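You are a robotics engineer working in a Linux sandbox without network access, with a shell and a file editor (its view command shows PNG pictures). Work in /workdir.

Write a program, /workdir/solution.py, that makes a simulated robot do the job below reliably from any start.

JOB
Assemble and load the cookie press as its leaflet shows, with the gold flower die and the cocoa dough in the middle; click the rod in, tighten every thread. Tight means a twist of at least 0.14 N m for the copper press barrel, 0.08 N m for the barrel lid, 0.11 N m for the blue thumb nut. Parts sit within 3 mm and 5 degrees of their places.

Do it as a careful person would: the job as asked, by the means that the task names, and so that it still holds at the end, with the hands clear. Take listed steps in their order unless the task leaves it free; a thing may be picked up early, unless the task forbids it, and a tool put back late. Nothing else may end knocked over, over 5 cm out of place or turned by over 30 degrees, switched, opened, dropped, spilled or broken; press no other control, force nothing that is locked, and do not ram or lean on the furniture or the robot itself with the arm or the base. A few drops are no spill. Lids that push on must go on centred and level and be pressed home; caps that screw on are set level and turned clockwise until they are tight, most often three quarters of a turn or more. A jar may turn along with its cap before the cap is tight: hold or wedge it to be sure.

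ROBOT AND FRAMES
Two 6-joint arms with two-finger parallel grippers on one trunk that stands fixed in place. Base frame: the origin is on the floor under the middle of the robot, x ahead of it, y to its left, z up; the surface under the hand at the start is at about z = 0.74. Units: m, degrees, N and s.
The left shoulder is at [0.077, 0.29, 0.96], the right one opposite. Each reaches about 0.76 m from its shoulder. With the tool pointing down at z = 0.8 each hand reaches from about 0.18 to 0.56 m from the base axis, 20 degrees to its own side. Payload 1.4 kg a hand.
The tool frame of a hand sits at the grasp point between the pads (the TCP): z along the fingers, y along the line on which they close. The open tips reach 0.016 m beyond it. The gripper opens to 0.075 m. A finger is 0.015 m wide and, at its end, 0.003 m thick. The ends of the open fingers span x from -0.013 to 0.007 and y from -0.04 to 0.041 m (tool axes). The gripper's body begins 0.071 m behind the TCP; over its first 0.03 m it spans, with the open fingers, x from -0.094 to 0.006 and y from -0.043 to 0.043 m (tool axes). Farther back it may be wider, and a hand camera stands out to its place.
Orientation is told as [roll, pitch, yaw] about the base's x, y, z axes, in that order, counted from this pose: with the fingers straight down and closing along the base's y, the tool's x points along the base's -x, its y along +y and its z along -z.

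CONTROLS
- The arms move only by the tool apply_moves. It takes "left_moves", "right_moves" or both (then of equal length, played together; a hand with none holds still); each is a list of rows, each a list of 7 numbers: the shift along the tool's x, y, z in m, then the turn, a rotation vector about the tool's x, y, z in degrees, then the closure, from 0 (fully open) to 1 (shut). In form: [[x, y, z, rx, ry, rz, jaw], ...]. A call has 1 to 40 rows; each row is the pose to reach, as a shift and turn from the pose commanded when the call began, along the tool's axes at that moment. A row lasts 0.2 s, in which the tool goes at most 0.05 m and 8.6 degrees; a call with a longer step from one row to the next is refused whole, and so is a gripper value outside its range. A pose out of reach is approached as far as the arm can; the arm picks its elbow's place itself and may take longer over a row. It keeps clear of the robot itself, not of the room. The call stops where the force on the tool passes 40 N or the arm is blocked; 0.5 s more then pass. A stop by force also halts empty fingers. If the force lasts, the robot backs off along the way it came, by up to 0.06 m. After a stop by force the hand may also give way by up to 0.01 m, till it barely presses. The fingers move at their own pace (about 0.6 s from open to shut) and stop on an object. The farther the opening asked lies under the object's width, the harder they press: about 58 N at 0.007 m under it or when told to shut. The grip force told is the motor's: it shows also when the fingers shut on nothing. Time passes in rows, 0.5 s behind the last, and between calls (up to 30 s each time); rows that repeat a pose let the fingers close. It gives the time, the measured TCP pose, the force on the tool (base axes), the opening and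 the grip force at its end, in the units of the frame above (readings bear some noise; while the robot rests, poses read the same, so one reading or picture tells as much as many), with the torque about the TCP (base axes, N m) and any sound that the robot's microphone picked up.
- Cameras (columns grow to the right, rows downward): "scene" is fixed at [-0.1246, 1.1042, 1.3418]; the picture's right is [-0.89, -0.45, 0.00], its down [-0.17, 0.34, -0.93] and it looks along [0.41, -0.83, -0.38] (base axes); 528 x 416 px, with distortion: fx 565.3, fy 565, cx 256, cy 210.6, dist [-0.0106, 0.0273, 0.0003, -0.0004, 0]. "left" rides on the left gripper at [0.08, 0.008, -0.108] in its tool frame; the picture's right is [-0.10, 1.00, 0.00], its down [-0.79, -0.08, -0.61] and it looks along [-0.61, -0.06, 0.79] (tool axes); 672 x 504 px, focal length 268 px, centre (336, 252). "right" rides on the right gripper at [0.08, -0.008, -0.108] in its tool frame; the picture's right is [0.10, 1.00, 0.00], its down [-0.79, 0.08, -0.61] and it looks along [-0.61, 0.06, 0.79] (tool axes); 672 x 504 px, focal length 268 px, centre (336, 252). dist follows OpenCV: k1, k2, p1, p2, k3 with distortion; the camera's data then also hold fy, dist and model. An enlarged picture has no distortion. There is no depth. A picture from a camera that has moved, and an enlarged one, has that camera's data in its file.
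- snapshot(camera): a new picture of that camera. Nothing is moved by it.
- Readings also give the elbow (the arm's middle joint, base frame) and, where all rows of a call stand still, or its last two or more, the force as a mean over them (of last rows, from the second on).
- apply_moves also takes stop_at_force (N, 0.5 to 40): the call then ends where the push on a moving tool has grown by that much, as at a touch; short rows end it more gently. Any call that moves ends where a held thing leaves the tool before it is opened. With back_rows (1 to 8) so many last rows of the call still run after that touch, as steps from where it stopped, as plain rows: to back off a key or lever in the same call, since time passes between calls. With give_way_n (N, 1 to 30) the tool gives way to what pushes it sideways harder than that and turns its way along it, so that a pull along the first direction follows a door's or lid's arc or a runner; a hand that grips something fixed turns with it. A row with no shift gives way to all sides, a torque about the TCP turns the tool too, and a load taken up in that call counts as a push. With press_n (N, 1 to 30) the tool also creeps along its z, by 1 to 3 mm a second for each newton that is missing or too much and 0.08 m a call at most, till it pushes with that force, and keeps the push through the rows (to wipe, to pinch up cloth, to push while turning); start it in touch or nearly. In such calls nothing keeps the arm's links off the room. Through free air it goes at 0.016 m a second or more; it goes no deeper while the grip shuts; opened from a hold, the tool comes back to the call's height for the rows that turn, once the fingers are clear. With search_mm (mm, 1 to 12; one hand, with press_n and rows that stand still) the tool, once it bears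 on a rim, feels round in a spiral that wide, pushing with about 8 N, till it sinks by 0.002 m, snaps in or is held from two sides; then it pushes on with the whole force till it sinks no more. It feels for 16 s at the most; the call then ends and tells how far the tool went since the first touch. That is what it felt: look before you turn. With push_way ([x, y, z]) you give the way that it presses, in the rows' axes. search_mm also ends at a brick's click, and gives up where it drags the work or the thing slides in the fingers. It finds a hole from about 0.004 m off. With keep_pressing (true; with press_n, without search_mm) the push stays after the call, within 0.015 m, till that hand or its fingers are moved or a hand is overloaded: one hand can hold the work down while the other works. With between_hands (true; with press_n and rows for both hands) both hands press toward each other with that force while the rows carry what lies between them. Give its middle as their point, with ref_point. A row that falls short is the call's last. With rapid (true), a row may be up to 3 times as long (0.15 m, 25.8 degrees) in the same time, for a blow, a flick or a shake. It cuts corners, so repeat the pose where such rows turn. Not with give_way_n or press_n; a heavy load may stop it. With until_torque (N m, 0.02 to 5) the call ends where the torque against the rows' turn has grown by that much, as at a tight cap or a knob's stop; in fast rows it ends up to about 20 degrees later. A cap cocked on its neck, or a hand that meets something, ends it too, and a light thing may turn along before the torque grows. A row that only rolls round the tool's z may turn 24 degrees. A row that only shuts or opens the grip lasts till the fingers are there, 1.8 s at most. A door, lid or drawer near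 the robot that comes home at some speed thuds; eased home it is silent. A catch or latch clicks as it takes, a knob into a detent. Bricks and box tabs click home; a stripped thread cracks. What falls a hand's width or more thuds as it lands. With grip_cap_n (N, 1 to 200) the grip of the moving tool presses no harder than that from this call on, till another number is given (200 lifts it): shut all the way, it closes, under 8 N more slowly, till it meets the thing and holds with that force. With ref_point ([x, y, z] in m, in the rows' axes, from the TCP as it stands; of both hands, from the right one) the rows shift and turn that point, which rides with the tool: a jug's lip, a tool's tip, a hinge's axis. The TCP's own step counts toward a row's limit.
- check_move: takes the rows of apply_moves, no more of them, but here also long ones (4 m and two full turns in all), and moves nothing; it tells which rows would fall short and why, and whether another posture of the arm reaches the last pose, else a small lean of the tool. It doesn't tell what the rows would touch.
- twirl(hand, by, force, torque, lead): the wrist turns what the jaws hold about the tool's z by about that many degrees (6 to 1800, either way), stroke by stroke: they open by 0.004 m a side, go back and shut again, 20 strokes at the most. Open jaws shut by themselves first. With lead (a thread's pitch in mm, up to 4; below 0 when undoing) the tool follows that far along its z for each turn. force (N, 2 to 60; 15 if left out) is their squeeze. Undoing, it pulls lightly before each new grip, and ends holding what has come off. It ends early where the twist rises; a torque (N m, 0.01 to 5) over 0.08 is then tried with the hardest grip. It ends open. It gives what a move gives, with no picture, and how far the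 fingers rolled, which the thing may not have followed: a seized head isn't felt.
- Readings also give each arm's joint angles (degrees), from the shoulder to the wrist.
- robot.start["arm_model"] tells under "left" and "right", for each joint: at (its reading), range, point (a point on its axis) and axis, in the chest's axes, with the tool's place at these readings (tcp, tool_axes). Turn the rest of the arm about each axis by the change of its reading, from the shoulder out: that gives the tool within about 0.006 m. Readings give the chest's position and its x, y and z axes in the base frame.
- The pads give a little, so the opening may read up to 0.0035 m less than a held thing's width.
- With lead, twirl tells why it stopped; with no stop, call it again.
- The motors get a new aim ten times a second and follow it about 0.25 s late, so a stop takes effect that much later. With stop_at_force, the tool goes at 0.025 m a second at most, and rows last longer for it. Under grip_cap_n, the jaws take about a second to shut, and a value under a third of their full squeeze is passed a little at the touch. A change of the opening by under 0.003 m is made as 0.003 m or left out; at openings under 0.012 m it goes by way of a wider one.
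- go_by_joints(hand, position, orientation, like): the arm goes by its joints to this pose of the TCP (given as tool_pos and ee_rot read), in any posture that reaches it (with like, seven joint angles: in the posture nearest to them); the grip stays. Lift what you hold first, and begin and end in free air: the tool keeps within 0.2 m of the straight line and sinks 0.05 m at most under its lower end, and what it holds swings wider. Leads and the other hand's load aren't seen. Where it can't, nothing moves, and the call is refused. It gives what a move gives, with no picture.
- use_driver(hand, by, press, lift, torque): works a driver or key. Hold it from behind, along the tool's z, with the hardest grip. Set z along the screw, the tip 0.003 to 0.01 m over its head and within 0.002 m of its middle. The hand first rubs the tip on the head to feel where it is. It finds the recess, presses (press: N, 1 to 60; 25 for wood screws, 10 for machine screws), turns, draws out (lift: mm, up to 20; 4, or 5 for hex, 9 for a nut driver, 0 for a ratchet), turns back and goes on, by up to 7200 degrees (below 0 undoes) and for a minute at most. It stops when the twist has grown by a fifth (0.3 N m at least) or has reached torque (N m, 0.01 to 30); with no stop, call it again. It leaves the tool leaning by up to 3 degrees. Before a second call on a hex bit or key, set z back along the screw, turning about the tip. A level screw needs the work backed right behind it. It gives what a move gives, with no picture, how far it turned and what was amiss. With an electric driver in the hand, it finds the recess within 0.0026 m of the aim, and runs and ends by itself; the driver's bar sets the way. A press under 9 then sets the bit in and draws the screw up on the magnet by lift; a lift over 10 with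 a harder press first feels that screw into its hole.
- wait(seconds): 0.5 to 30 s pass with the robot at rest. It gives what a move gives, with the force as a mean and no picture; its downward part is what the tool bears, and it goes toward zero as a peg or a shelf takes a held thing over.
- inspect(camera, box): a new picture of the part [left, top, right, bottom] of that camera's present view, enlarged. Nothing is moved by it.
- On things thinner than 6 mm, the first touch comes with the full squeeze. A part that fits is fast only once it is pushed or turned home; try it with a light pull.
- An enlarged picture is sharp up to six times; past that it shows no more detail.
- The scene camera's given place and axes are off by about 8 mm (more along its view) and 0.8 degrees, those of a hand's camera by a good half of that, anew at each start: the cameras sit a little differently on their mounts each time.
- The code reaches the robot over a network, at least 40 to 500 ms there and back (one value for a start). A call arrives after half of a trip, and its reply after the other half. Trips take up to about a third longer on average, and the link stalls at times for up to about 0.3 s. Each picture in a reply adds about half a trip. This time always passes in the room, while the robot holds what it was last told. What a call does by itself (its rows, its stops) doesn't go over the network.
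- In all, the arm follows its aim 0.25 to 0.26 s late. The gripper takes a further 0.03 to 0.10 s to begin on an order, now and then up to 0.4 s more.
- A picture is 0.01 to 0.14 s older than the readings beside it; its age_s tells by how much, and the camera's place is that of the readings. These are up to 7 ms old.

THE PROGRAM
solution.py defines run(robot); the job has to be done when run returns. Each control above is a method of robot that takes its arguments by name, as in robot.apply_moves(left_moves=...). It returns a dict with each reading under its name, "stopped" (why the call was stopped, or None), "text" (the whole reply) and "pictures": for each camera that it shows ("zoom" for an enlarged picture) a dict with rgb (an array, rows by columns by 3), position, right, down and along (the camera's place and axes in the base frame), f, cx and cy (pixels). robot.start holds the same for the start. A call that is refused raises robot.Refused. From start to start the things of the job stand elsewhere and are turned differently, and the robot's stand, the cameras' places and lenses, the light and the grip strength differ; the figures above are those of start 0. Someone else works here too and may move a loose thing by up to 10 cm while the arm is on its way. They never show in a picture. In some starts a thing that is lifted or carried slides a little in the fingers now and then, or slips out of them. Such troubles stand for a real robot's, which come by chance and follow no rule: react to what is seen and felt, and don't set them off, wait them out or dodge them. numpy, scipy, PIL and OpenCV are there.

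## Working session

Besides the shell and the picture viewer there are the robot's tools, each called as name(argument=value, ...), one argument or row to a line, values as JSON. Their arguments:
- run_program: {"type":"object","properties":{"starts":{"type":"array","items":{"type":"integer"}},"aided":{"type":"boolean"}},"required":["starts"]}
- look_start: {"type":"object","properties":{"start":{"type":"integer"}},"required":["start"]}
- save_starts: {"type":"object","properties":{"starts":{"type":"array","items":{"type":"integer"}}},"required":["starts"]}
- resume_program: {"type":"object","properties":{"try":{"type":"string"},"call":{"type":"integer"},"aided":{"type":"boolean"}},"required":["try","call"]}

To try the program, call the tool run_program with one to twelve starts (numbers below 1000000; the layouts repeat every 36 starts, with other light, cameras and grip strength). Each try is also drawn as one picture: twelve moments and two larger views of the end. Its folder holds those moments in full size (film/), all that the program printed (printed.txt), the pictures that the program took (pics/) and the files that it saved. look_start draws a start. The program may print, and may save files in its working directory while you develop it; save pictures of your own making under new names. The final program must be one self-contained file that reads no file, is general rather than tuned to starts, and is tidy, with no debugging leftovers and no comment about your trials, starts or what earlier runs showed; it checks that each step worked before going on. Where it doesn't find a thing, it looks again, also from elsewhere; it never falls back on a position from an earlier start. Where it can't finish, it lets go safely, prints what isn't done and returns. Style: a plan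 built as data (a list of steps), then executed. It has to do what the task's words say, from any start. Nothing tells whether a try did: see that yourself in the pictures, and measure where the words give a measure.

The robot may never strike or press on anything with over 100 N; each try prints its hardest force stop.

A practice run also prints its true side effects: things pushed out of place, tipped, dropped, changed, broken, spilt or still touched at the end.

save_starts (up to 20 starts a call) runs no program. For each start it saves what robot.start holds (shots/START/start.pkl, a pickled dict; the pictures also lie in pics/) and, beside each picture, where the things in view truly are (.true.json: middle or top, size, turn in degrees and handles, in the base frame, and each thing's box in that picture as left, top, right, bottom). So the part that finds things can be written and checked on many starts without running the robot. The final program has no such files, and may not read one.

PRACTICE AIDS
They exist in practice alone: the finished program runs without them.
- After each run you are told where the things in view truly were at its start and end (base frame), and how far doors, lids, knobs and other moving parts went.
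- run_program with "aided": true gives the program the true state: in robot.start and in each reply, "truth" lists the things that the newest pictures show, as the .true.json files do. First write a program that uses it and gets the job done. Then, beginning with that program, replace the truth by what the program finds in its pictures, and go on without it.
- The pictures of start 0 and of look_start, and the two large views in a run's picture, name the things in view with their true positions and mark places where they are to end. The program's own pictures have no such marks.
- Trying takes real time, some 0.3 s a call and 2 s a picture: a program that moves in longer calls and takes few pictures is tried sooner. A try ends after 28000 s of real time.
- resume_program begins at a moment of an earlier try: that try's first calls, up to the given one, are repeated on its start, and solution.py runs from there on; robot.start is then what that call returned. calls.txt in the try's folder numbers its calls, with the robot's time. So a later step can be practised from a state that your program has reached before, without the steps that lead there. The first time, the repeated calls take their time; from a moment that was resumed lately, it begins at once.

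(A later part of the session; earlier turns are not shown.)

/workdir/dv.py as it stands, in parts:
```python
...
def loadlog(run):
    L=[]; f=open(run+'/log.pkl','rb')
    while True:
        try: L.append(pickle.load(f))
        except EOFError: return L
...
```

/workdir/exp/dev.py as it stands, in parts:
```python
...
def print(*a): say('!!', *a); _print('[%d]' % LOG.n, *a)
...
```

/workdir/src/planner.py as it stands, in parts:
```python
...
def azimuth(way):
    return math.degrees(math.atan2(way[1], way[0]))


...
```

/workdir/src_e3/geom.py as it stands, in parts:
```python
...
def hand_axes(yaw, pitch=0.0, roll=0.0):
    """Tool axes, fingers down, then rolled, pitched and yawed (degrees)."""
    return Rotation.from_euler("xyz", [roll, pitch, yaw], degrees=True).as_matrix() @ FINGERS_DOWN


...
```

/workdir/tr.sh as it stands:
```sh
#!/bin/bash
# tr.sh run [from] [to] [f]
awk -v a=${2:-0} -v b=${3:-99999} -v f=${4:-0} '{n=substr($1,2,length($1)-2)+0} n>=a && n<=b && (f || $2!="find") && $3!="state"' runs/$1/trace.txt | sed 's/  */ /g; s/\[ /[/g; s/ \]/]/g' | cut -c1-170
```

run_program(
  starts=[40,41,42,43,44,45,46,47],
)

```text
start 40: the program ran to its end; ended at 1082 s after 815 calls; force stops 0; side effects: none; picture: runs/079_start40/film.png
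truly, at the start (base frame, m): cookie press foot middle [0.404, 0.074, 0.756], turned -175.0 degrees; flower die middle [0.396, 0.369, 0.763], turned -91.0 degrees; honey dough round middle [0.366, -0.102, 0.759], turned -101.0 degrees; cocoa dough round middle [0.312, -0.056, 0.759], turned -101.0 degrees; honey dough round middle [0.299, -0.126, 0.759], turned -101.0 degrees; press piston middle [0.515, 0.087, 0.753], turned -83.0 degrees; press handle middle [0.604, -0.112, 0.746], turned -19.0 degrees; copper press barrel middle [0.53, 0.21, 0.765], turned 46.0 degrees; piston rod middle [0.561, -0.018, 0.795], turned -83.0 degrees; barrel lid middle [0.312, 0.196, 0.751], turned -14.0 degrees; blue thumb nut middle [0.42, 0.178, 0.748], turned 113.0 degrees; dough plate middle [0.326, -0.094, 0.746], turned -101.0 degrees; star die middle [0.316, 0.37, 0.763], turned -91.0 degrees; rod holder middle [0.561, -0.018, 0.756], turned -83.0 degrees; die holder middle [0.396, 0.369, 0.75], turned -91.0 degrees; ribbon die middle [0.476, 0.369, 0.763], turned -91.0 degrees
truly, at the end (base frame, m): cookie press foot middle [0.378, 0.277, 0.756], turned 167.0 degrees; flower die middle [0.378, 0.277, 0.76], turned -108.0 degrees; press piston middle [0.379, 0.278, 0.861], turned -54.0 degrees; press handle middle [0.378, 0.278, 0.937], turned -130.0 degrees; copper press barrel middle [0.378, 0.277, 0.82], turned 75.0 degrees; piston rod middle [0.378, 0.278, 0.906], turned -47.0 degrees; barrel lid middle [0.378, 0.277, 0.876], turned -34.0 degrees; blue thumb nut middle [0.378, 0.278, 0.952], turned 136.0 degrees; star die middle [0.316, 0.37, 0.763], turned -91.0 degrees; die holder middle [0.396, 0.369, 0.75], turned -91.0 degrees; ribbon die middle [0.476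, 0.369, 0.763], turned -91.0 degrees; sugar bee middle [0.495, 0.51, 0.764], turned 0.0 degrees; sugar flower middle [0.495, 0.555, 0.762], turned 0.0 degrees; sugar bee middle [0.495, 0.6, 0.764], turned 0.0 degrees; pick holder middle [0.495, 0.645, 0.752], turned -90.0 degrees; dough plate middle [0.326, -0.094, 0.746], turned -101.0 degrees
[815] done t 1082 real 1945

start 41: the program ran to its end; ended at 1380 s after 915 calls; force stops 0; side effects: none; picture: runs/079_start41/film.png
truly, at the start (base frame, m): cookie press foot middle [0.572, -0.137, 0.756], turned 54.0 degrees; flower die middle [0.422, 0.176, 0.763], turned -100.0 degrees; honey dough round middle [0.376, -0.182, 0.759], turned -90.0 degrees; cocoa dough round middle [0.314, -0.146, 0.759], turned -90.0 degrees; honey dough round middle [0.314, -0.218, 0.759], turned -90.0 degrees; press piston middle [0.393, 0.036, 0.753], turned -57.0 degrees; press handle middle [0.589, -0.022, 0.746], turned -66.0 degrees; copper press barrel middle [0.44, 0.325, 0.765], turned 8.0 degrees; piston rod middle [0.456, -0.044, 0.795], turned -87.0 degrees; barrel lid middle [0.229, 0.016, 0.751], turned -57.0 degrees; blue thumb nut middle [0.213, -0.199, 0.748], turned 65.0 degrees; dough plate middle [0.335, -0.182, 0.746], turned -90.0 degrees; sugar bee middle [0.495, 0.41, 0.764], turned 0.0 degrees; sugar flower middle [0.495, 0.455, 0.762], turned 0.0 degrees; star die middle [0.343, 0.19, 0.763], turned -100.0 degrees; sugar flower middle [0.495, 0.545, 0.762], turned 0.0 degrees
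truly, at the end (base frame, m): cookie press foot middle [0.307, 0.348, 0.756], turned 115.0 degrees; flower die middle [0.306, 0.348, 0.76], turned -57.0 degrees; press piston middle [0.307, 0.348, 0.861], turned -93.0 degrees; press handle middle [0.307, 0.348, 0.937], turned -59.0 degrees; copper press barrel middle [0.307, 0.348, 0.82], turned -73.0 degrees; piston rod middle [0.307, 0.348, 0.906], turned -66.0 degrees; barrel lid middle [0.307, 0.348, 0.876], turned -91.0 degrees; blue thumb nut middle [0.307, 0.348, 0.952], turned 126.0 degrees; sugar bee middle [0.495, 0.41, 0.764], turned 0.0 degrees; sugar flower middle [0.495, 0.455, 0.762], turned 0.0 degrees; star die middle [0.343, 0.19, 0.763], turned -100.0 degrees; dough plate middle [0.335, -0.182, 0.746], turned -90.0 degrees; pick holder middle [0.495, 0.545, 0.752], turned -90.0 degrees; die holder middle [0.422, 0.176, 0.75], turned -100.0 degrees; honey-topped comb cake middle [0.58, 0.486, 0.756], turned -90.0 degrees; ribbon die middle [0.501, 0.163, 0.763], turned -100.0 degrees
[74] stand foot: the foot is not where it was
[915] done t 1380 real 2432

start 42: the program ran to its end; ended at 1517 s after 815 calls; force stops 0; side effects: none; picture: runs/079_start42/film.png
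truly, at the start (base frame, m): cookie press foot middle [0.444, 0.049, 0.756], turned 152.0 degrees; flower die middle [0.452, 0.28, 0.763], turned -88.0 degrees; honey dough round middle [0.447, -0.124, 0.759], turned -101.0 degrees; cocoa dough round middle [0.393, -0.078, 0.759], turned -101.0 degrees; honey dough round middle [0.38, -0.148, 0.759], turned -101.0 degrees; press piston middle [0.466, 0.383, 0.753], turned -42.0 degrees; press handle middle [0.635, -0.172, 0.746], turned -93.0 degrees; copper press barrel middle [0.609, 0.048, 0.765], turned -64.0 degrees; piston rod middle [0.573, -0.053, 0.795], turned -88.0 degrees; barrel lid middle [0.552, 0.177, 0.751], turned -43.0 degrees; blue thumb nut middle [0.407, 0.2, 0.748], turned -99.0 degrees; star die middle [0.372, 0.277, 0.763], turned -88.0 degrees; die holder middle [0.452, 0.28, 0.75], turned -88.0 degrees; dough plate middle [0.406, -0.117, 0.746], turned -101.0 degrees; ribbon die middle [0.532, 0.283, 0.763], turned -88.0 degrees; rod holder middle [0.573, -0.053, 0.756], turned -88.0 degrees
truly, at the end (base frame, m): cookie press foot middle [0.361, 0.37, 0.756], turned -150.0 degrees; flower die middle [0.362, 0.371, 0.76], turned -60.0 degrees; honey dough round middle [0.362, 0.369, 0.833], turned -133.0 degrees; press piston middle [0.362, 0.37, 0.861], turned -90.0 degrees; press handle middle [0.362, 0.37, 0.937], turned 49.0 degrees; copper press barrel middle [0.361, 0.37, 0.82], turned 94.0 degrees; piston rod middle [0.362, 0.37, 0.906], turned -48.0 degrees; barrel lid middle [0.361, 0.37, 0.876], turned -16.0 degrees; blue thumb nut middle [0.362, 0.37, 0.952], turned -67.0 degrees; star die middle [0.372, 0.277, 0.763], turned -88.0 degrees; die holder middle [0.452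, 0.28, 0.75], turned -88.0 degrees; sugar bee middle [0.545, 0.46, 0.764], turned 0.0 degrees; ribbon die middle [0.532, 0.283, 0.763], turned -88.0 degrees; pick holder middle [0.545, 0.595, 0.752], turned -90.0 degrees; dough plate middle [0.406, -0.117, 0.746], turned -101.0 degrees; honey-topped comb cake middle [0.63, 0.536, 0.756], turned -90.0 degrees
[278] insert honey: the honey is not where it was
[815] done t 1516 real 2534

start 43: the program ran to its end; ended at 1332 s after 787 calls; force stops 0; side effects: none; picture: runs/079_start43/film.png
truly, at the start (base frame, m): cookie press foot middle [0.458, 0.019, 0.756], turned -114.0 degrees; flower die middle [0.435, 0.272, 0.763], turned -90.0 degrees; honey dough round middle [0.397, -0.141, 0.759], turned -89.0 degrees; cocoa dough round middle [0.335, -0.107, 0.759], turned -89.0 degrees; honey dough round middle [0.336, -0.178, 0.759], turned -89.0 degrees; press piston middle [0.548, 0.385, 0.753], turned 41.0 degrees; press handle middle [0.559, -0.202, 0.746], turned -33.0 degrees; copper press barrel middle [0.446, 0.186, 0.765], turned 21.0 degrees; piston rod middle [0.57, -0.072, 0.795], turned -72.0 degrees; barrel lid middle [0.331, 0.014, 0.751], turned 71.0 degrees; blue thumb nut middle [0.338, 0.097, 0.748], turned -56.0 degrees; dough plate middle [0.356, -0.142, 0.746], turned -89.0 degrees; star die middle [0.355, 0.272, 0.763], turned -90.0 degrees; die holder middle [0.435, 0.272, 0.75], turned -90.0 degrees; rod holder middle [0.57, -0.072, 0.756], turned -72.0 degrees; ribbon die middle [0.515, 0.272, 0.763], turned -90.0 degrees
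truly, at the end (base frame, m): cookie press foot middle [0.328, 0.363, 0.756], turned -50.0 degrees; flower die middle [0.328, 0.362, 0.76], turned -67.0 degrees; press piston middle [0.328, 0.364, 0.861], turned 44.0 degrees; press handle middle [0.328, 0.364, 0.937], turned -111.0 degrees; copper press barrel middle [0.328, 0.363, 0.82], turned -63.0 degrees; piston rod middle [0.328, 0.364, 0.906], turned -28.0 degrees; barrel lid middle [0.328, 0.363, 0.876], turned 113.0 degrees; blue thumb nut middle [0.328, 0.364, 0.952], turned -25.0 degrees; star die middle [0.355, 0.272, 0.763], turned -90.0 degrees; die holder middle [0.435, 0.272, 0.75], turned -90.0 degrees; sugar bee middle [0.545, 0.46, 0.764], turned 0.0 degrees; ribbon die middle [0.515, 0.272, 0.763], turned -90.0 degrees; dough plate middle [0.356, -0.142, 0.746], turned -89.0 degrees; pick holder middle [0.545, 0.595, 0.752], turned -90.0 degrees; honey-topped comb cake middle [0.63, 0.536, 0.756], turned -90.0 degrees
[787] done t 1332 real 2318

start 44: the program ran to its end; ended at 1203 s after 930 calls; force stops 0; side effects: none; picture: runs/079_start44/film.png
truly, at the start (base frame, m): cookie press foot middle [0.473, 0.13, 0.756], turned 169.0 degrees; flower die middle [0.461, 0.271, 0.763], turned -76.0 degrees; honey dough round middle [0.458, -0.05, 0.759], turned -101.0 degrees; cocoa dough round middle [0.404, -0.003, 0.759], turned -101.0 degrees; honey dough round middle [0.391, -0.073, 0.759], turned -101.0 degrees; press piston middle [0.354, 0.167, 0.753], turned 146.0 degrees; press handle middle [0.578, 0.109, 0.746], turned -42.0 degrees; copper press barrel middle [0.659, 0.335, 0.765], turned -100.0 degrees; piston rod middle [0.573, 0.015, 0.795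], turned -85.0 degrees; barrel lid middle [0.382, 0.377, 0.751], turned 170.0 degrees; blue thumb nut middle [0.566, -0.151, 0.748], turned 143.0 degrees; star die middle [0.383, 0.252, 0.763], turned -76.0 degrees; die holder middle [0.461, 0.271, 0.75], turned -76.0 degrees; ribbon die middle [0.539, 0.29, 0.763], turned -76.0 degrees; dough plate middle [0.418, -0.042, 0.746], turned -101.0 degrees; rod holder middle [0.573, 0.015, 0.756], turned -85.0 degrees
truly, at the end (base frame, m): cookie press foot middle [0.369, 0.331, 0.756], turned -87.0 degrees; flower die middle [0.368, 0.332, 0.76], turned -60.0 degrees; honey dough round middle [0.369, 0.331, 0.833], turned 46.0 degrees; press piston middle [0.369, 0.332, 0.861], turned 160.0 degrees; press handle middle [0.369, 0.332, 0.937], turned -70.0 degrees; copper press barrel middle [0.369, 0.331, 0.82], turned -58.0 degrees; piston rod middle [0.369, 0.332, 0.906], turned -77.0 degrees; barrel lid middle [0.369, 0.331, 0.876], turned 158.0 degrees; blue thumb nut middle [0.369, 0.332, 0.952], turned 1.0 degrees; star die middle [0.383, 0.252, 0.763], turned -76.0 degrees; die holder middle [0.461, 0.271, 0.75], turned -76.0 degrees; ribbon die middle [0.539, 0.29, 0.763], turned -76.0 degrees; pick holder middle [0.595, 0.645, 0.752], turned -90.0 degrees
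[930] done t 1203 real 2164

start 45: the program ran to its end; ended at 1346 s after 947 calls; force stops 0; side effects: none; picture: runs/079_start45/film.png
truly, at the start (base frame, m): cookie press foot middle [0.368, 0.166, 0.756], turned -114.0 degrees; flower die middle [0.462, 0.36, 0.763], turned -58.0 degrees; honey dough round middle [0.415, -0.07, 0.759], turned -77.0 degrees; cocoa dough round middle [0.347, -0.048, 0.759], turned -77.0 degrees; honey dough round middle [0.363, -0.118, 0.759], turned -77.0 degrees; press piston middle [0.63, 0.109, 0.753], turned -19.0 degrees; press handle middle [0.563, -0.132, 0.746], turned 37.0 degrees; copper press barrel middle [0.583, 0.207, 0.765], turned 150.0 degrees; piston rod middle [0.591, -0.027, 0.795], turned -69.0 degrees; barrel lid middle [0.538, 0.08, 0.751], turned -115.0 degrees; blue thumb nut middle [0.3, 0.26, 0.748], turned -131.0 degrees; dough plate middle [0.375, -0.079, 0.746], turned -77.0 degrees; star die middle [0.394, 0.317, 0.763], turned -58.0 degrees; die holder middle [0.462, 0.36, 0.75], turned -58.0 degrees; rod holder middle [0.591, -0.027, 0.756], turned -69.0 degrees
truly, at the end (base frame, m): cookie press foot middle [0.339, 0.181, 0.756], turned -115.0 degrees; flower die middle [0.339, 0.181, 0.76], turned -88.0 degrees; honey dough round middle [0.339, 0.18, 0.833], turned -42.0 degrees; cocoa dough round middle [0.338, 0.182, 0.804], turned -47.0 degrees; honey dough round middle [0.338, 0.181, 0.775], turned -134.0 degrees; press piston middle [0.339, 0.181, 0.861], turned -26.0 degrees; press handle middle [0.339, 0.181, 0.937], turned 59.0 degrees; copper press barrel middle [0.339, 0.181, 0.82], turned 56.0 degrees; piston rod middle [0.339, 0.181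, 0.906], turned -38.0 degrees; barrel lid middle [0.339, 0.181, 0.876], turned -118.0 degrees; blue thumb nut middle [0.339, 0.181, 0.952], turned -127.0 degrees; star die middle [0.394, 0.317, 0.763], turned -58.0 degrees; die holder middle [0.462, 0.36, 0.75], turned -58.0 degrees; ribbon die middle [0.529, 0.403, 0.763], turned -58.0 degrees; sugar bee middle [0.545, 0.51, 0.764], turned 0.0 degrees; sugar flower middle [0.545, 0.555, 0.762], turned 0.0 degrees
[101] insert barrel: the barrel is not where it was
[947] done t 1346 real 2369

start 46: the program ran to its end; ended at 1198 s after 845 calls; force stops 0; side effects: none; picture: runs/079_start46/film.png
truly, at the start (base frame, m): cookie press foot middle [0.572, 0.155, 0.756], turned 82.0 degrees; flower die middle [0.491, 0.308, 0.763], turned -88.0 degrees; honey dough round middle [0.431, -0.045, 0.759], turned -95.0 degrees; cocoa dough round middle [0.373, -0.004, 0.759], turned -95.0 degrees; honey dough round middle [0.367, -0.075, 0.759], turned -95.0 degrees; press piston middle [0.322, 0.168, 0.753], turned -62.0 degrees; press handle middle [0.54, -0.103, 0.746], turned 147.0 degrees; copper press barrel middle [0.291, 0.332, 0.765], turned -100.0 degrees; piston rod middle [0.565, -0.014, 0.795], turned -95.0 degrees; barrel lid middle [0.411, 0.15, 0.751], turned -38.0 degrees; blue thumb nut middle [0.268, 0.029, 0.748], turned -115.0 degrees; dough plate middle [0.39, -0.041, 0.746], turned -95.0 degrees; star die middle [0.411, 0.305, 0.763], turned -88.0 degrees; rod holder middle [0.565, -0.014, 0.756], turned -95.0 degrees; die holder middle [0.491, 0.308, 0.75], turned -88.0 degrees; ribbon die middle [0.571, 0.311, 0.763], turned -88.0 degrees
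truly, at the end (base frame, m): cookie press foot middle [0.312, 0.337, 0.756], turned 93.0 degrees; flower die middle [0.313, 0.337, 0.76], turned -123.0 degrees; press piston middle [0.312, 0.338, 0.861], turned -45.0 degrees; press handle middle [0.312, 0.338, 0.938], turned -64.0 degrees; copper press barrel middle [0.312, 0.337, 0.82], turned 81.0 degrees; piston rod middle [0.312, 0.338, 0.906], turned -70.0 degrees; barrel lid middle [0.312, 0.337, 0.876], turned -12.0 degrees; blue thumb nut middle [0.312, 0.338, 0.952], turned -72.0 degrees; star die middle [0.411, 0.305, 0.763], turned -88.0 degrees; die holder middle [0.491, 0.308, 0.75], turned -88.0 degrees; ribbon die middle [0.571, 0.311, 0.763], turned -88.0 degrees; dough plate middle [0.39, -0.041, 0.746], turned -95.0 degrees
[845] done t 1198 real 2109

start 47: the program ran to its end; ended at 535 s after 323 calls; force stops 0; side effects: cp dough3 broken; picture: runs/079_start47/film.png
truly, at the start (base frame, m): cookie press foot middle [0.304, 0.153, 0.756], turned -156.0 degrees; flower die middle [0.49, 0.291, 0.763], turned -88.0 degrees; honey dough round middle [0.424, -0.103, 0.759], turned -92.0 degrees; cocoa dough round middle [0.363, -0.065, 0.759], turned -92.0 degrees; honey dough round middle [0.361, -0.136, 0.759], turned -92.0 degrees; press piston middle [0.405, 0.209, 0.753], turned 45.0 degrees; press handle middle [0.569, -0.204, 0.746], turned 160.0 degrees; copper press barrel middle [0.59, 0.002, 0.765], turned -46.0 degrees; piston rod middle [0.528, -0.114, 0.795], turned -80.0 degrees; barrel lid middle [0.568, 0.127, 0.751], turned 45.0 degrees; blue thumb nut middle [0.443, 0.057, 0.748], turned -53.0 degrees; star die middle [0.41, 0.289, 0.763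], turned -88.0 degrees; dough plate middle [0.383, -0.102, 0.746], turned -92.0 degrees; sugar bee middle [0.545, 0.46, 0.764], turned 0.0 degrees; sugar flower middle [0.545, 0.505, 0.762], turned 0.0 degrees; die holder middle [0.49, 0.291, 0.75], turned -88.0 degrees
truly, at the end (base frame, m): cookie press foot middle [0.32, 0.183, 0.756], turned -156.0 degrees; flower die middle [0.32, 0.183, 0.76], turned -122.0 degrees; honey dough round middle [-10.701, 1.646, -59.985], turned -88.0 degrees; press piston middle [0.405, 0.209, 0.753], turned 45.0 degrees; press handle middle [0.569, -0.204, 0.746], turned 160.0 degrees; copper press barrel middle [0.32, 0.183, 0.82], turned 63.0 degrees; piston rod middle [0.528, -0.114, 0.795], turned -80.0 degrees; barrel lid middle [0.568, 0.127, 0.751], turned 45.0 degrees; blue thumb nut middle [0.443, 0.057, 0.748], turned -53.0 degrees; star die middle [0.41, 0.289, 0.763], turned -88.0 degrees; die holder middle [0.49, 0.291, 0.75], turned -88.0 degrees; sugar bee middle [0.545, 0.46, 0.764], turned 0.0 degrees; ribbon die middle [0.57, 0.294, 0.763], turned -88.0 degrees; dough plate middle [0.383, -0.102, 0.746], turned -92.0 degrees; pick holder middle [0.545, 0.595, 0.752], turned -90.0 degrees; honey-topped comb cake middle [0.63, 0.536, 0.756], turned -90.0 degrees
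[282] insert honey: the honey is not where it was
[309] insert honey: the honey is not in the fingers
[322] while letting go: the honey is not where it was
[323] Not done from insert honey
```

```bash
cd /workdir && for s in 40 43 46; do grep -n "twist nut\|level nut" runs/079_start$s/trace.txt | tail -5; done; cat lg.py; ./tr.sh 079_start47 215 330 1
```

```text
351:[769]   twist nut asked 185 screwed 1841 result None tq [-0.15  0.04  0.04] F [2.6 1.8 1.3] w 24.7
353:[778]   twist nut asked 185 screwed 2026 result None tq [-0.04  0.15  0.07] F [2.6 0.  2. ] w 24.7
355:[785]   twist nut asked 94 screwed 2119 result None tq [-0.06  0.15  0.06] F [ 4.6 -0.1  1.5] w 25.0
357:[804]   twist nut asked 70 screwed 2172 result 0.235 tq [-0.06  0.08 -0.01] F [3.6 0.3 2.8] w 24.7
360:[813]   level nut 206.2 tilt 2.5
329:[739]   twist nut asked 190 screwed 1895 result None tq [-0.1   0.02  0.02] F [2.2 1.2 1.4] w 24.9
331:[747]   twist nut asked 190 screwed 2084 result None tq [-0.03 -0.02  0.06] F [2.4 0.7 0.5] w 25.2
333:[756]   twist nut asked 36 screwed 2120 result None tq [-0.04  0.01  0.05] F [-2.4 -0.4  0.3] w 25.0
335:[775]   twist nut asked 70 screwed 2173 result 0.24 tq [-0.08  0.05  0.  ] F [3.3 0.6 1. ] w 24.8
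338:[784]   level nut 205.7 tilt 1.8
341:[791]   twist nut asked 155 screwed 2009 result None tq [-0.05  0.01  0.03] F [2.6 0.5 1.4] w 25.2
343:[799]   twist nut asked 111 screwed 2120 result None tq [-0.04  0.04  0.06] F [3.  0.5 2.7] w 24.9
345:[819]   twist nut asked 70 screwed 2189 result None tq [-0.02  0.05  0.05] F [-2.2  0.3 -2. ] w 24.9
347:[833]   twist nut asked 70 screwed 2218 result 0.255 tq [ 0.   -0.02  0.  ] F [-1.3  0.1  0. ] w 24.6
350:[842]   level nut 206.3 tilt 2.9
from dv import *
run='runs/'+sys.argv[1]; a,b=int(sys.argv[2]),int(sys.argv[3])
F=Fake(run); st=sorted(glob.glob(run+'/state_*.pkl'))[0]; job=loadstate(st); W=job.world
T0=None
for n,name,tag,d in F.L:
    if name=='note' and tag=='send' and a<=n<=b:
        arm=getattr(W,d['side']); T=arm.chain.forward(d['q1']+arm.offsets); A=arm.chain.forward(d['aims'][-1]+arm.offsets)
        if T0 is None: T0=T
        r=[x for x in F.L if x[0]==n and x[1]!='note'][0][3]
        print(n,len(d['aims']),'t%.1f'%r['t'],'p',((T-T0)[:3,3]*1000).round(1),'rpy',rpy(T[:3,:3]).round(1),'aim',((A-T)[:3,3]*1000).round(0),'%.1f'%wrap(rpy(A[:3,:3])[2]-rpy(T[:3,:3])[2],360),'F',d['force'],'T',d['torque'],'w%.1f'%(r[d['side']+'_width']*1000),' '.join(l for l in r['text'].splitlines() if 'heard' in l))
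[216] find honey sup 0.83 seen 155 shift [0.06 0.24 1.2] turn [0.07 0.17 -0.]
[230] find honey sup 0.83 seen 144 shift [-0. -0.26 0.15] turn [0.18 -0.27 -0.]
[230] take honey left cost 5.2 lean 20 w 38.4 f 2.9 grip err [0.42 0.09 3.78] [-0.42 -0.07 0.11]
[232] find honey sup 0.85 seen 144 shift [0.02 -0.02 -0.05] turn [0.06 -0.02 -0.03]
[233] find foot sup 0.86 seen 944 shift [1.43 -0.67 0.76] turn [0.07 0.07 -0.]
[236] find honey sup 0.90 seen 143 shift [-0.19 0.1 0.02] turn [-0.33 -0.36 -0.05]
[236] find press sup 0.89 seen 256 shift [-0.68 -1.2 0.65] turn [0.01 -0. -0.]
[236] sight honey shift [-0.69 -1.22 0.65] at [1.72 -0.08 144.47]
[238] find honey sup 0.90 seen 143 shift [-0.09 0.05 0.1] turn [0.01 0.22 -0.03]
[238] find press sup 0.87 seen 272 shift [-0.14 -0.08 0.19] turn [-0. -0. 0.]
[238] sight honey shift [-0.14 -0.08 0.19] at [0.77 -0.82 142.36]
[245] lower from 142.6 to 125.6 reached 128.6 off [1.35 -1.32] tilt 0.5 F [1.9 -0.7 -1.1]
[246] HEARD heard: thud
[248] find foot sup 0.92 seen 243 shift [-1.36 1.75 -0.07] turn [-0.22 0.06 0.]
[249] find honey sup 0.98 seen 111 shift [-0.9 0.63 0.98] turn [0.06 0.05 -0.]
[249] in_place honey True [-1.11 0.1 20.97] tilt 0.2
[249] == step 6 insert cocoa
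[251] find cocoa sup 0.73 seen 154 shift [-0.35 -2.39 1.05] turn [-0.09 0.02 0.]
[253] find cocoa sup 0.74 seen 153 shift [-0.5 -0.2 -0.14] turn [-0.07 0.03 -0.]
[259] find cocoa sup 0.82 seen 150 shift [0.3 -0.65 0.33] turn [1.26 0.35 -0.]
[259] take cocoa left cost 3.5 lean 10 w 38.7 f 1.6 grip err [1.98 0.1 1.76] [-0.63 -1.53 -0.06]
[261] find cocoa sup 0.81 seen 150 shift [-0.14 0.12 0.23] turn [-0.37 0.16 -0.02]
[262] find foot sup 0.89 seen 925 shift [1.72 -0.21 0.37] turn [0.19 -0.05 -0.]
[264] find cocoa sup 0.88 seen 151 shift [-0.2 0.1 0.1] turn [-0.27 0.25 0.]
[264] find press sup 0.89 seen 265 shift [-0.54 -1. 0.54] turn [0.04 -0.01 -0.]
[264] sight cocoa shift [-0.57 -1.11 0.55] at [0.45 1.54 147.11]
[267] find cocoa sup 0.87 seen 151 shift [-0.01 0.01 0.01] turn [0.12 0.24 0.02]
[267] find press sup 0.89 seen 269 shift [-0.17 0.16 -0.14] turn [0.04 -0.01 -0.]
[267] sight cocoa shift [-0.19 0.06 -0.14] at [1.33 -0.47 141.25]
[274] lower from 142.2 to 125.2 reached 125.0 off [-0.4 -0.25] tilt 0.5 F [0.5 -0.2 -1.]
[278] find foot sup 0.91 seen 256 shift [-1.41 0.98 0.24] turn [-0.13 0.04 0.]
[279] find cocoa sup 0.76 seen 109 shift [1.76 -0.59 0.91] turn [0.12 -0.23 0.]
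[279] in_place cocoa True [1.85 0.42 50.32] tilt 0.5
[279] == step 7 insert honey
[281] find honey sup 0.06 seen 157 shift [-2.24 -6.14 1.94] turn [-0. -0.01 -0.]
[282] find honey sup 0.25 seen 147 shift [26.31 -2.7 3.09] turn [-0.06 0.07 -0.]
[282] !! insert honey: the honey is not where it was
[294] find honey sup 0.82 seen 157 shift [-0.06 -3.78 1.52] turn [0.17 0.06 -0.]
[297] find honey sup 0.85 seen 155 shift [0.37 0.16 0.86] turn [0.01 0.19 0.]
[306] HEARD heard: crash
[309] find honey sup 0.22 seen 155 shift [-1.89 1.78 -2.74] turn [-0.19 -0.62 0.03]
[309] find honey sup 0.39 seen 67 shift [9.74 -9.69 15.89] turn [18.5 18.05 -0.23]
[309] !! insert honey: the honey is not in the fingers
[309] Traceback (most recent call last):
[318] lower from 6.0 to -9.0 reached -8.8 off [-1.59 -0.83] tilt 0.3 F [2. -1.2 -0.5]
[321] find honey sup 0.09 seen 157 shift [-2.78 -5.22 1.09] turn [0. 0. -0.]
[322] find honey sup 0.10 seen 155 shift [-13.33 -9.64 0.34] turn [0.01 -0. -0.]
[322] !! while letting go: the honey is not where it was
[323] !! Not done from insert honey
```

```bash
cd /workdir && cat > lg3.py <<'EOF'
from dv import *
run='runs/'+sys.argv[1]; a,b=int(sys.argv[2]),int(sys.argv[3])
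for n,name,kw,r in loadlog(run):
    if a<=n<=b and name in('apply_moves','wait'):
        side='right' if 'right_moves' in kw else 'left'
        rows=kw.get(side+'_moves')
        print(n,name[:5],side[0],len(rows or []),'ask %.2f'%(75.1*(1-rows[-1][6])) if rows else '',kw.get('grip_cap_n',''),'t%.1f'%r['t'],'|',' '.join('%s w %.1f g %.1f yaw %.1f tz %.2f F %s |'%(s[0],1000*r[s+'_width'],r[s+'_grasp_force'],azimuth(hand_axes(*r[s+'_ee_rot'][::-1])[:,1]),r[s+'_torque'][2],np.array(r[s+'_ft_force'])) for s in (('left','right') if len(sys.argv)>4 else (side,))),' '.join(l for l in r['text'].splitlines() if 'heard' in l))
EOF
python3 lg3.py 079_start47 294 308; python3 lg3.py 079_start40 786 806 b
```

```text
295 apply l 7 ask 55.00  t495.9 | l w 54.9 g 0.0 yaw 44.5 tz -0.04 F [ 0.5 -0.8  0.7] | 
296 apply l 1 ask 55.00  t496.8 | l w 54.9 g 0.0 yaw 44.5 tz -0.02 F [ 2.2 -1.9 -0.2] | 
298 apply l 1 ask 55.00  t498.2 | l w 54.9 g 0.2 yaw 44.5 tz 0.03 F [-4.2  5.5  0.2] | 
299 apply l 1 ask 55.00  t499.1 | l w 54.9 g 0.1 yaw 44.7 tz -0.02 F [ 1.4 -1.2  1.3] | 
300 apply l 1 ask 55.00  t500.0 | l w 54.9 g 0.0 yaw 44.7 tz 0.00 F [-2.9  3.7  0.8] | 
301 apply l 1 ask 55.00  t500.9 | l w 54.9 g 0.1 yaw 44.7 tz 0.02 F [-2.7  3.5  0.2] | 
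302 apply l 2 ask 45.00 200 t502.0 | l w 45.0 g 0.1 yaw 44.7 tz 0.01 F [-0.8  1.6  0.9] | 
303 apply l 1 ask 39.35  t502.9 | l w 39.7 g 0.4 yaw 44.6 tz 0.00 F [-1.2  0.4  0.5] | 
304 wait l 0   t504.1 | l w 39.7 g 0.5 yaw 44.6 tz -0.01 F [-1.4  1.2  0.6] | 
305 apply l 2 ask 45.00 200 t505.3 | l w 45.0 g 0.0 yaw 44.6 tz -0.04 F [-0.4  1.1  1.2] | 
306 apply l 1 ask 38.35  t507.2 | l w 38.7 g 0.0 yaw 44.6 tz -0.02 F [-0.3  0.6  0.1] | heard: crash
307 wait l 0   t508.5 | l w 38.7 g 0.0 yaw 44.6 tz -0.03 F [-1.   0.8  1.7] | 
308 apply l 5 ask 38.35  t510.1 | l w 38.7 g 0.0 yaw 44.6 tz -0.04 F [-0.4  0.1 -0.9] | 
786 apply l 1 ask 0.00  t1039.5 | l w 25.0 g 23.8 yaw 62.2 tz -0.02 F [-0.2  0.6  1.7] | r w 19.2 g 50.0 yaw 139.6 tz -0.04 F [-0.8  0.   0.3] | 
787 apply l 2 ask 41.40  t1040.6 | l w 41.0 g 0.1 yaw 62.0 tz -0.02 F [-0.6  0.5  0.4] | r w 19.2 g 50.7 yaw 139.6 tz 0.00 F [-0.2  0.   0.3] | 
788 apply l 5 ask 41.40  t1042.2 | l w 41.0 g 0.2 yaw 142.9 tz -0.07 F [ 4.1 -0.1  1.1] | r w 19.2 g 49.8 yaw 139.6 tz 0.02 F [-0.5  0.4 -1. ] | 
790 apply l 1 ask 41.40  t1043.2 | l w 41.0 g 0.1 yaw 143.0 tz -0.01 F [1.2 0.1 1.3] | r w 19.2 g 49.9 yaw 139.6 tz 0.00 F [ 1.  -0.3  0.7] | 
791 apply l 2 ask 0.00 25 t1044.9 | l w 25.2 g 24.4 yaw 143.0 tz -0.02 F [ 2.6 -0.5  2.6] | r w 19.2 g 49.7 yaw 139.6 tz 0.03 F [-0.1 -0.1  0.1] | 
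792 apply l 1 ask 0.00  t1045.7 | l w 25.2 g 24.5 yaw 138.9 tz 0.09 F [-1.2 -0.6 -0.9] | r w 19.2 g 50.4 yaw 139.8 tz -0.03 F [-0.4  0.3 -1. ] | 
793 apply l 1 ask 0.00  t1046.5 | l w 25.2 g 24.6 yaw 133.9 tz 0.07 F [-2.8  0.3 -0.2] | r w 19.2 g 50.0 yaw 139.8 tz 0.01 F [ 1.1 -0.2 -0.8] | 
794 apply l 1 ask 0.00  t1047.2 | l w 25.2 g 24.2 yaw 129.0 tz 0.06 F [-2.4  0.2  0.4] | r w 19.2 g 49.6 yaw 139.8 tz -0.03 F [0.6 0.  0.4] | 
795 apply l 1 ask 0.00  t1048.0 | l w 25.2 g 24.9 yaw 124.1 tz 0.11 F [-3.1  0.4 -0.6] | r w 19.2 g 49.8 yaw 139.8 tz -0.02 F [ 0.1 -0.1 -0.1] | 
796 apply l 1 ask 0.00  t1048.8 | l w 25.2 g 24.9 yaw 118.9 tz 0.03 F [-4.  -0.7  0.1] | r w 19.2 g 50.2 yaw 139.8 tz 0.00 F [-0.4  0.  -0.9] | 
797 apply l 1 ask 0.00  t1049.5 | l w 25.2 g 24.6 yaw 114.1 tz 0.08 F [-4.   1.5 -0.2] | r w 19.2 g 49.3 yaw 139.7 tz -0.06 F [ 0.1 -0.1 -0.8] | 
798 apply l 1 ask 0.00  t1050.3 | l w 25.2 g 24.6 yaw 109.5 tz 0.13 F [-3.7 -0.1  0.2] | r w 19.2 g 50.0 yaw 139.7 tz -0.09 F [ 0.5  0.  -0.3] | 
799 apply l 1 ask 0.00  t1051.1 | l w 25.2 g 24.3 yaw 104.4 tz 0.20 F [-2.3  0.4 -0.3] | r w 19.2 g 50.1 yaw 139.6 tz -0.14 F [ 0.5 -0.5 -0.4] | 
800 apply l 1 ask 0.00  t1051.8 | l w 24.7 g 23.1 yaw 99.2 tz 0.11 F [-4.2  0.4  0.1] | r w 19.2 g 50.2 yaw 139.6 tz -0.06 F [-0.9  0.9  0.5] | 
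801 apply l 1 ask 0.00  t1052.6 | l w 24.7 g 22.9 yaw 94.8 tz 0.17 F [-2.1  0.5  1.5] | r w 19.2 g 50.1 yaw 139.6 tz -0.10 F [0.7 0.9 0.3] | 
802 apply l 1 ask 0.00  t1053.4 | l w 24.7 g 22.2 yaw 89.9 tz 0.23 F [-2.8 -0.2 -0.4] | r w 19.2 g 49.9 yaw 139.6 tz -0.13 F [0.6 0.4 0.2] | 
803 wait l 0   t1054.5 | l w 24.7 g 22.7 yaw 89.8 tz 0.24 F [-2.2  0.1  0.5] | r w 19.2 g 49.8 yaw 139.5 tz -0.11 F [0.2 0.8 0.6] | 
804 apply l 1 ask 0.00  t1055.2 | l w 24.7 g 22.2 yaw 90.1 tz -0.01 F [3.6 0.3 2.8] | r w 19.2 g 50.4 yaw 139.6 tz -0.03 F [-0.6  0.   1.3] | 
805 apply l 6 ask 0.00  t1057.1 | l w 24.7 g 21.7 yaw 95.8 tz -0.20 F [0.3 0.3 0.3] | r w 19.2 g 49.9 yaw 139.6 tz 0.13 F [ 0.5 -0.7  0.1] | 
806 apply l 1 ask 0.00  t1057.9 | l w 24.7 g 21.8 yaw 95.8 tz -0.10 F [-1.4  0.1  0. ] | r w 19.2 g 49.5 yaw 139.6 tz 0.05 F [ 0.  -0.3  1.4] | 
```

```bash
cd /workdir && ls runs/079_start40 | grep -v "^fit_\|^state_"; cat runs/079_start40/printed.txt | tail -20; python3 lg3.py 079_start43 758 777 b | cut -c1-170;  python3 lg3.py 079_start46 806 835 b | cut -c1-170
```

```text
calls.txt
film
film.png
log.pkl
pics
printed.txt
solution.py
trace.txt
[815] done t 1082 real 1945
758 apply l 2 ask 41.40  t1284.1 | l w 40.9 g 0.0 yaw 107.1 tz -0.02 F [-0.4  0.5 -0.7] | r w 19.1 g 60.1 yaw 160.0 tz 0.00 F [0.7 0.  0.2] | 
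759 apply l 4 ask 41.40  t1285.8 | l w 40.9 g 0.0 yaw 159.2 tz -0.03 F [4.  0.2 0.3] | r w 19.1 g 59.9 yaw 160.1 tz -0.01 F [-1.   0.1  0.1] | 
761 apply l 1 ask 41.40  t1287.5 | l w 40.9 g 0.0 yaw 159.3 tz 0.02 F [-0.5 -0.7 -0.5] | r w 19.1 g 59.5 yaw 160.1 tz 0.01 F [ 0.1 -0.9  0.4] | 
762 apply l 2 ask 0.00 25 t1289.6 | l w 24.8 g 21.3 yaw 159.3 tz -0.01 F [-0.6  0.7  0.5] | r w 19.1 g 59.5 yaw 160.1 tz -0.01 F [ 0.   0.7 -0.3] | 
763 apply l 1 ask 0.00  t1290.7 | l w 24.8 g 21.8 yaw 154.5 tz 0.07 F [-2.  -1.7  1.3] | r w 19.1 g 59.6 yaw 160.2 tz -0.03 F [ 0.5 -0.4  0. ] | 
764 apply l 1 ask 0.00  t1291.8 | l w 24.8 g 21.7 yaw 149.5 tz 0.05 F [-2.9 -0.9  0.3] | r w 19.1 g 59.9 yaw 160.2 tz -0.02 F [ 0.3  0.  -1. ] | 
765 apply l 1 ask 0.00  t1292.9 | l w 24.8 g 22.1 yaw 144.5 tz 0.04 F [-2.9 -1.2  0.3] | r w 19.1 g 59.7 yaw 160.2 tz -0.04 F [0.6 0.3 0.5] | 
766 apply l 1 ask 0.00  t1293.9 | l w 24.8 g 21.8 yaw 139.5 tz 0.04 F [-1.4 -1.2  0.3] | r w 19.1 g 60.5 yaw 160.2 tz -0.02 F [0.3 0.1 0.9] | 
767 apply l 1 ask 0.00  t1295.0 | l w 24.8 g 21.6 yaw 134.6 tz 0.03 F [-3.6 -2.2  0.6] | r w 19.1 g 60.3 yaw 160.3 tz 0.01 F [ 0.1 -0.3 -0.3] | 
768 apply l 1 ask 0.00  t1296.1 | l w 24.8 g 21.9 yaw 129.6 tz 0.04 F [-1.7 -1.4 -0.8] | r w 19.1 g 60.6 yaw 160.3 tz -0.05 F [0.1 1.  0.3] | 
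769 apply l 1 ask 0.00  t1297.2 | l w 24.8 g 21.7 yaw 124.9 tz 0.09 F [-2.2 -0.6  0.3] | r w 19.1 g 60.3 yaw 160.2 tz -0.04 F [0.4 1.1 0.2] | 
770 apply l 1 ask 0.00  t1298.2 | l w 24.8 g 21.7 yaw 120.2 tz 0.10 F [-2.2 -0.3  0.9] | r w 19.1 g 59.7 yaw 160.2 tz -0.02 F [0.3 0.3 1.5] | 
771 apply l 1 ask 0.00  t1299.3 | l w 24.8 g 21.4 yaw 115.4 tz 0.15 F [-3.9  0.  -0.2] | r w 19.1 g 59.5 yaw 160.2 tz -0.10 F [ 0.  -0.2  0.6] | 
772 apply l 1 ask 0.00  t1300.4 | l w 24.8 g 21.5 yaw 110.8 tz 0.18 F [-2.5 -0.6 -0.6] | r w 19.1 g 60.4 yaw 160.1 tz -0.14 F [-0.9 -0.1  0.3] | 
773 apply l 1 ask 0.00  t1301.5 | l w 24.8 g 21.6 yaw 106.0 tz 0.27 F [ 0.1 -0.7  0.6] | r w 19.1 g 59.7 yaw 159.9 tz -0.16 F [-0.8  0.3  1.2] | 
774 wait l 0   t1303.0 | l w 24.8 g 21.5 yaw 105.8 tz 0.21 F [-2.  -1.2 -0.5] | r w 19.1 g 59.4 yaw 159.9 tz -0.17 F [-0.2  0.7  0.4] | 
775 apply l 1 ask 0.00  t1304.3 | l w 24.8 g 21.2 yaw 106.2 tz 0.00 F [3.3 0.6 1. ] | r w 19.1 g 60.6 yaw 159.9 tz -0.04 F [ 0.4 -0.5  0.2] | 
776 apply l 6 ask 0.00  t1306.3 | l w 24.6 g 20.9 yaw 111.5 tz -0.18 F [ 2.8 -0.2 -0.7] | r w 19.1 g 59.7 yaw 160.2 tz 0.13 F [-0.9 -0.7 -0.3] | 
777 apply l 1 ask 0.00  t1307.5 | l w 24.6 g 21.3 yaw 111.5 tz -0.06 F [ 0.3 -0.6 -0.2] | r w 19.1 g 60.3 yaw 160.1 tz 0.00 F [-0.3 -0.8  0. ] | 
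806 apply l 1 ask 0.00  t1141.1 | l w 24.9 g 21.1 yaw 166.6 tz 0.04 F [ 0.5 -0.5  0.1] | r w 19.1 g 55.6 yaw -156.7 tz -0.02 F [0.6 0.1 0.3] | 
807 apply l 1 ask 0.00  t1141.9 | l w 24.9 g 20.5 yaw 161.8 tz 0.04 F [-3.3 -0.1 -0.5] | r w 19.1 g 55.6 yaw -156.8 tz 0.00 F [ 0.9 -1.8 -0.5] | 
808 apply l 1 ask 0.00  t1142.8 | l w 24.9 g 20.9 yaw 156.8 tz 0.05 F [-3.8 -1.1 -0.6] | r w 19.1 g 56.1 yaw -156.8 tz 0.01 F [-0.4  0.7  0.2] | 
809 apply l 1 ask 0.00  t1143.6 | l w 24.9 g 20.5 yaw 151.9 tz 0.03 F [-1.8  0.2 -0.8] | r w 19.1 g 55.7 yaw -156.8 tz 0.01 F [ 0.3 -1.1 -1.3] | 
810 apply l 1 ask 0.00  t1144.4 | l w 24.9 g 21.3 yaw 146.9 tz 0.10 F [-3.1 -0.7 -0.9] | r w 19.1 g 56.0 yaw -156.7 tz 0.01 F [-0.5 -0.6 -0.2] | 
811 apply l 1 ask 0.00  t1145.3 | l w 24.9 g 21.1 yaw 141.9 tz 0.03 F [-3.5 -0.3 -0.4] | r w 19.1 g 56.2 yaw -156.7 tz 0.01 F [ 0.6 -0.2  0.3] | 
812 apply l 1 ask 0.00  t1146.1 | l w 24.9 g 21.5 yaw 136.9 tz 0.04 F [-4.7 -1.  -1.5] | r w 19.1 g 55.7 yaw -156.7 tz 0.02 F [-1.  -0.8 -0.5] | 
813 apply l 1 ask 0.00  t1147.0 | l w 24.9 g 20.8 yaw 131.9 tz 0.04 F [-2.5 -1.   0.5] | r w 19.1 g 55.9 yaw -156.7 tz 0.01 F [ 0.1 -1.1 -0.5] | 
814 apply l 1 ask 0.00  t1147.9 | l w 24.9 g 20.9 yaw 127.0 tz 0.06 F [-2.5 -0.3 -0.2] | r w 19.1 g 56.3 yaw -156.7 tz 0.01 F [-0.7  0.  -0.4] | 
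815 apply l 1 ask 0.00  t1148.7 | l w 24.9 g 20.7 yaw 122.0 tz 0.10 F [-2.9  0.4  1.4] | r w 19.1 g 56.3 yaw -156.7 tz -0.03 F [ 0.4 -0.8  0.9] | 
816 apply l 1 ask 0.00  t1149.5 | l w 24.9 g 20.8 yaw 116.9 tz 0.06 F [-1.8 -0.2 -0.1] | r w 19.1 g 55.5 yaw -156.7 tz 0.03 F [ 0.5 -0.2  0. ] | 
817 apply l 1 ask 0.00  t1150.4 | l w 24.9 g 21.2 yaw 112.3 tz 0.03 F [-3.1 -0.4  0.6] | r w 19.1 g 56.4 yaw -156.6 tz 0.02 F [ 0.3 -1.6  0.1] | 
818 apply l 1 ask 0.00  t1151.3 | l w 24.9 g 20.9 yaw 107.2 tz 0.04 F [-1.6  0.1  1.1] | r w 19.1 g 56.2 yaw -156.6 tz 0.01 F [ 0.4 -0.8 -0.7] | 
819 apply l 1 ask 0.00  t1152.2 | l w 24.9 g 21.1 yaw 102.1 tz 0.05 F [-2.2  0.3 -2. ] | r w 19.1 g 56.1 yaw -156.7 tz 0.00 F [-0.7 -0.8  1. ] | 
820 apply l 1 ask 0.00  t1153.0 | l w 24.9 g 20.6 yaw 102.4 tz 0.03 F [2.2 0.9 1. ] | r w 19.1 g 56.3 yaw -156.7 tz 0.01 F [-0.8 -0.4  0.1] | 
821 apply l 2 ask 41.40  t1154.2 | l w 41.8 g 0.1 yaw 102.1 tz 0.03 F [0.  0.6 0.1] | r w 19.1 g 56.1 yaw -156.7 tz 0.05 F [-0.1 -1.1  0.2] | 
822 apply l 5 ask 41.40  t1155.9 | l w 41.8 g 0.1 yaw 171.0 tz -0.04 F [ 1.4 -0.5  0.3] | r w 19.1 g 56.8 yaw -156.7 tz 0.01 F [-0.6  0.2  0. ] | 
824 apply l 1 ask 41.40  t1157.0 | l w 41.8 g 0.1 yaw 171.3 tz 0.07 F [ 0.8 -0.7  0.4] | r w 19.1 g 56.0 yaw -156.7 tz 0.02 F [-0.1  0.7 -0.2] | 
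825 apply l 2 ask 0.00 25 t1159.0 | l w 24.9 g 21.4 yaw 171.3 tz 0.01 F [ 0.9 -0.1  1.5] | r w 19.1 g 56.1 yaw -156.7 tz 0.02 F [ 0.5 -0.4  0. ] | 
826 apply l 1 ask 0.00  t1159.9 | l w 24.9 g 21.4 yaw 166.8 tz 0.09 F [-1.4 -0.1  0. ] | r w 19.1 g 55.7 yaw -156.7 tz 0.01 F [ 0.2 -0.7 -0.4] | 
827 apply l 1 ask 0.00  t1160.8 | l w 24.9 g 21.1 yaw 162.2 tz 0.10 F [-1.8 -1.1  0. ] | r w 19.1 g 56.8 yaw -156.6 tz -0.02 F [-0.7 -1.4 -0.7] | 
828 apply l 1 ask 0.00  t1161.8 | l w 24.6 g 20.3 yaw 157.2 tz 0.17 F [-3.5 -1.6  0.6] | r w 19.1 g 56.4 yaw -156.7 tz -0.06 F [-0.2 -1.   0.3] | 
829 apply l 1 ask 0.00  t1162.6 | l w 24.6 g 20.8 yaw 152.9 tz 0.16 F [-1.7 -0.3  0.4] | r w 19.1 g 56.0 yaw -156.7 tz -0.04 F [-0.4 -0.2  0.5] | 
830 apply l 1 ask 0.00  t1163.4 | l w 24.6 g 21.4 yaw 148.0 tz 0.21 F [ 0.   0.1 -0.7] | r w 19.1 g 56.3 yaw -156.7 tz -0.10 F [-0.3 -0.8 -0.1] | 
831 apply l 1 ask 0.00  t1164.3 | l w 24.6 g 21.0 yaw 143.2 tz 0.29 F [-2.5  0.6 -0.6] | r w 19.1 g 56.1 yaw -156.8 tz -0.18 F [-1.  -2.4  0.9] | 
832 wait l 0   t1165.4 | l w 24.6 g 22.2 yaw 143.0 tz 0.22 F [-0.6 -0.2  0.1] | r w 19.1 g 55.2 yaw -156.7 tz -0.16 F [-0.8 -0.9  0. ] | 
833 apply l 1 ask 0.00  t1166.3 | l w 24.6 g 21.9 yaw 143.3 tz 0.00 F [-1.3  0.1  0. ] | r w 19.1 g 55.5 yaw -156.7 tz 0.00 F [-0.9  0.5  0.8] | 
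834 apply l 6 ask 0.00  t1168.1 | l w 24.6 g 21.9 yaw 149.1 tz -0.14 F [2.9 1.1 1.3] | r w 19.1 g 55.9 yaw -156.6 tz 0.12 F [ 0.1 -0.1  1.1] | 
835 apply l 1 ask 0.00  t1169.0 | l w 24.6 g 21.9 yaw 148.9 tz -0.09 F [-0.3  1.1  0.4] | r w 19.1 g 56.5 yaw -156.5 tz 0.09 F [-0.7  0.   0. ] | 
```

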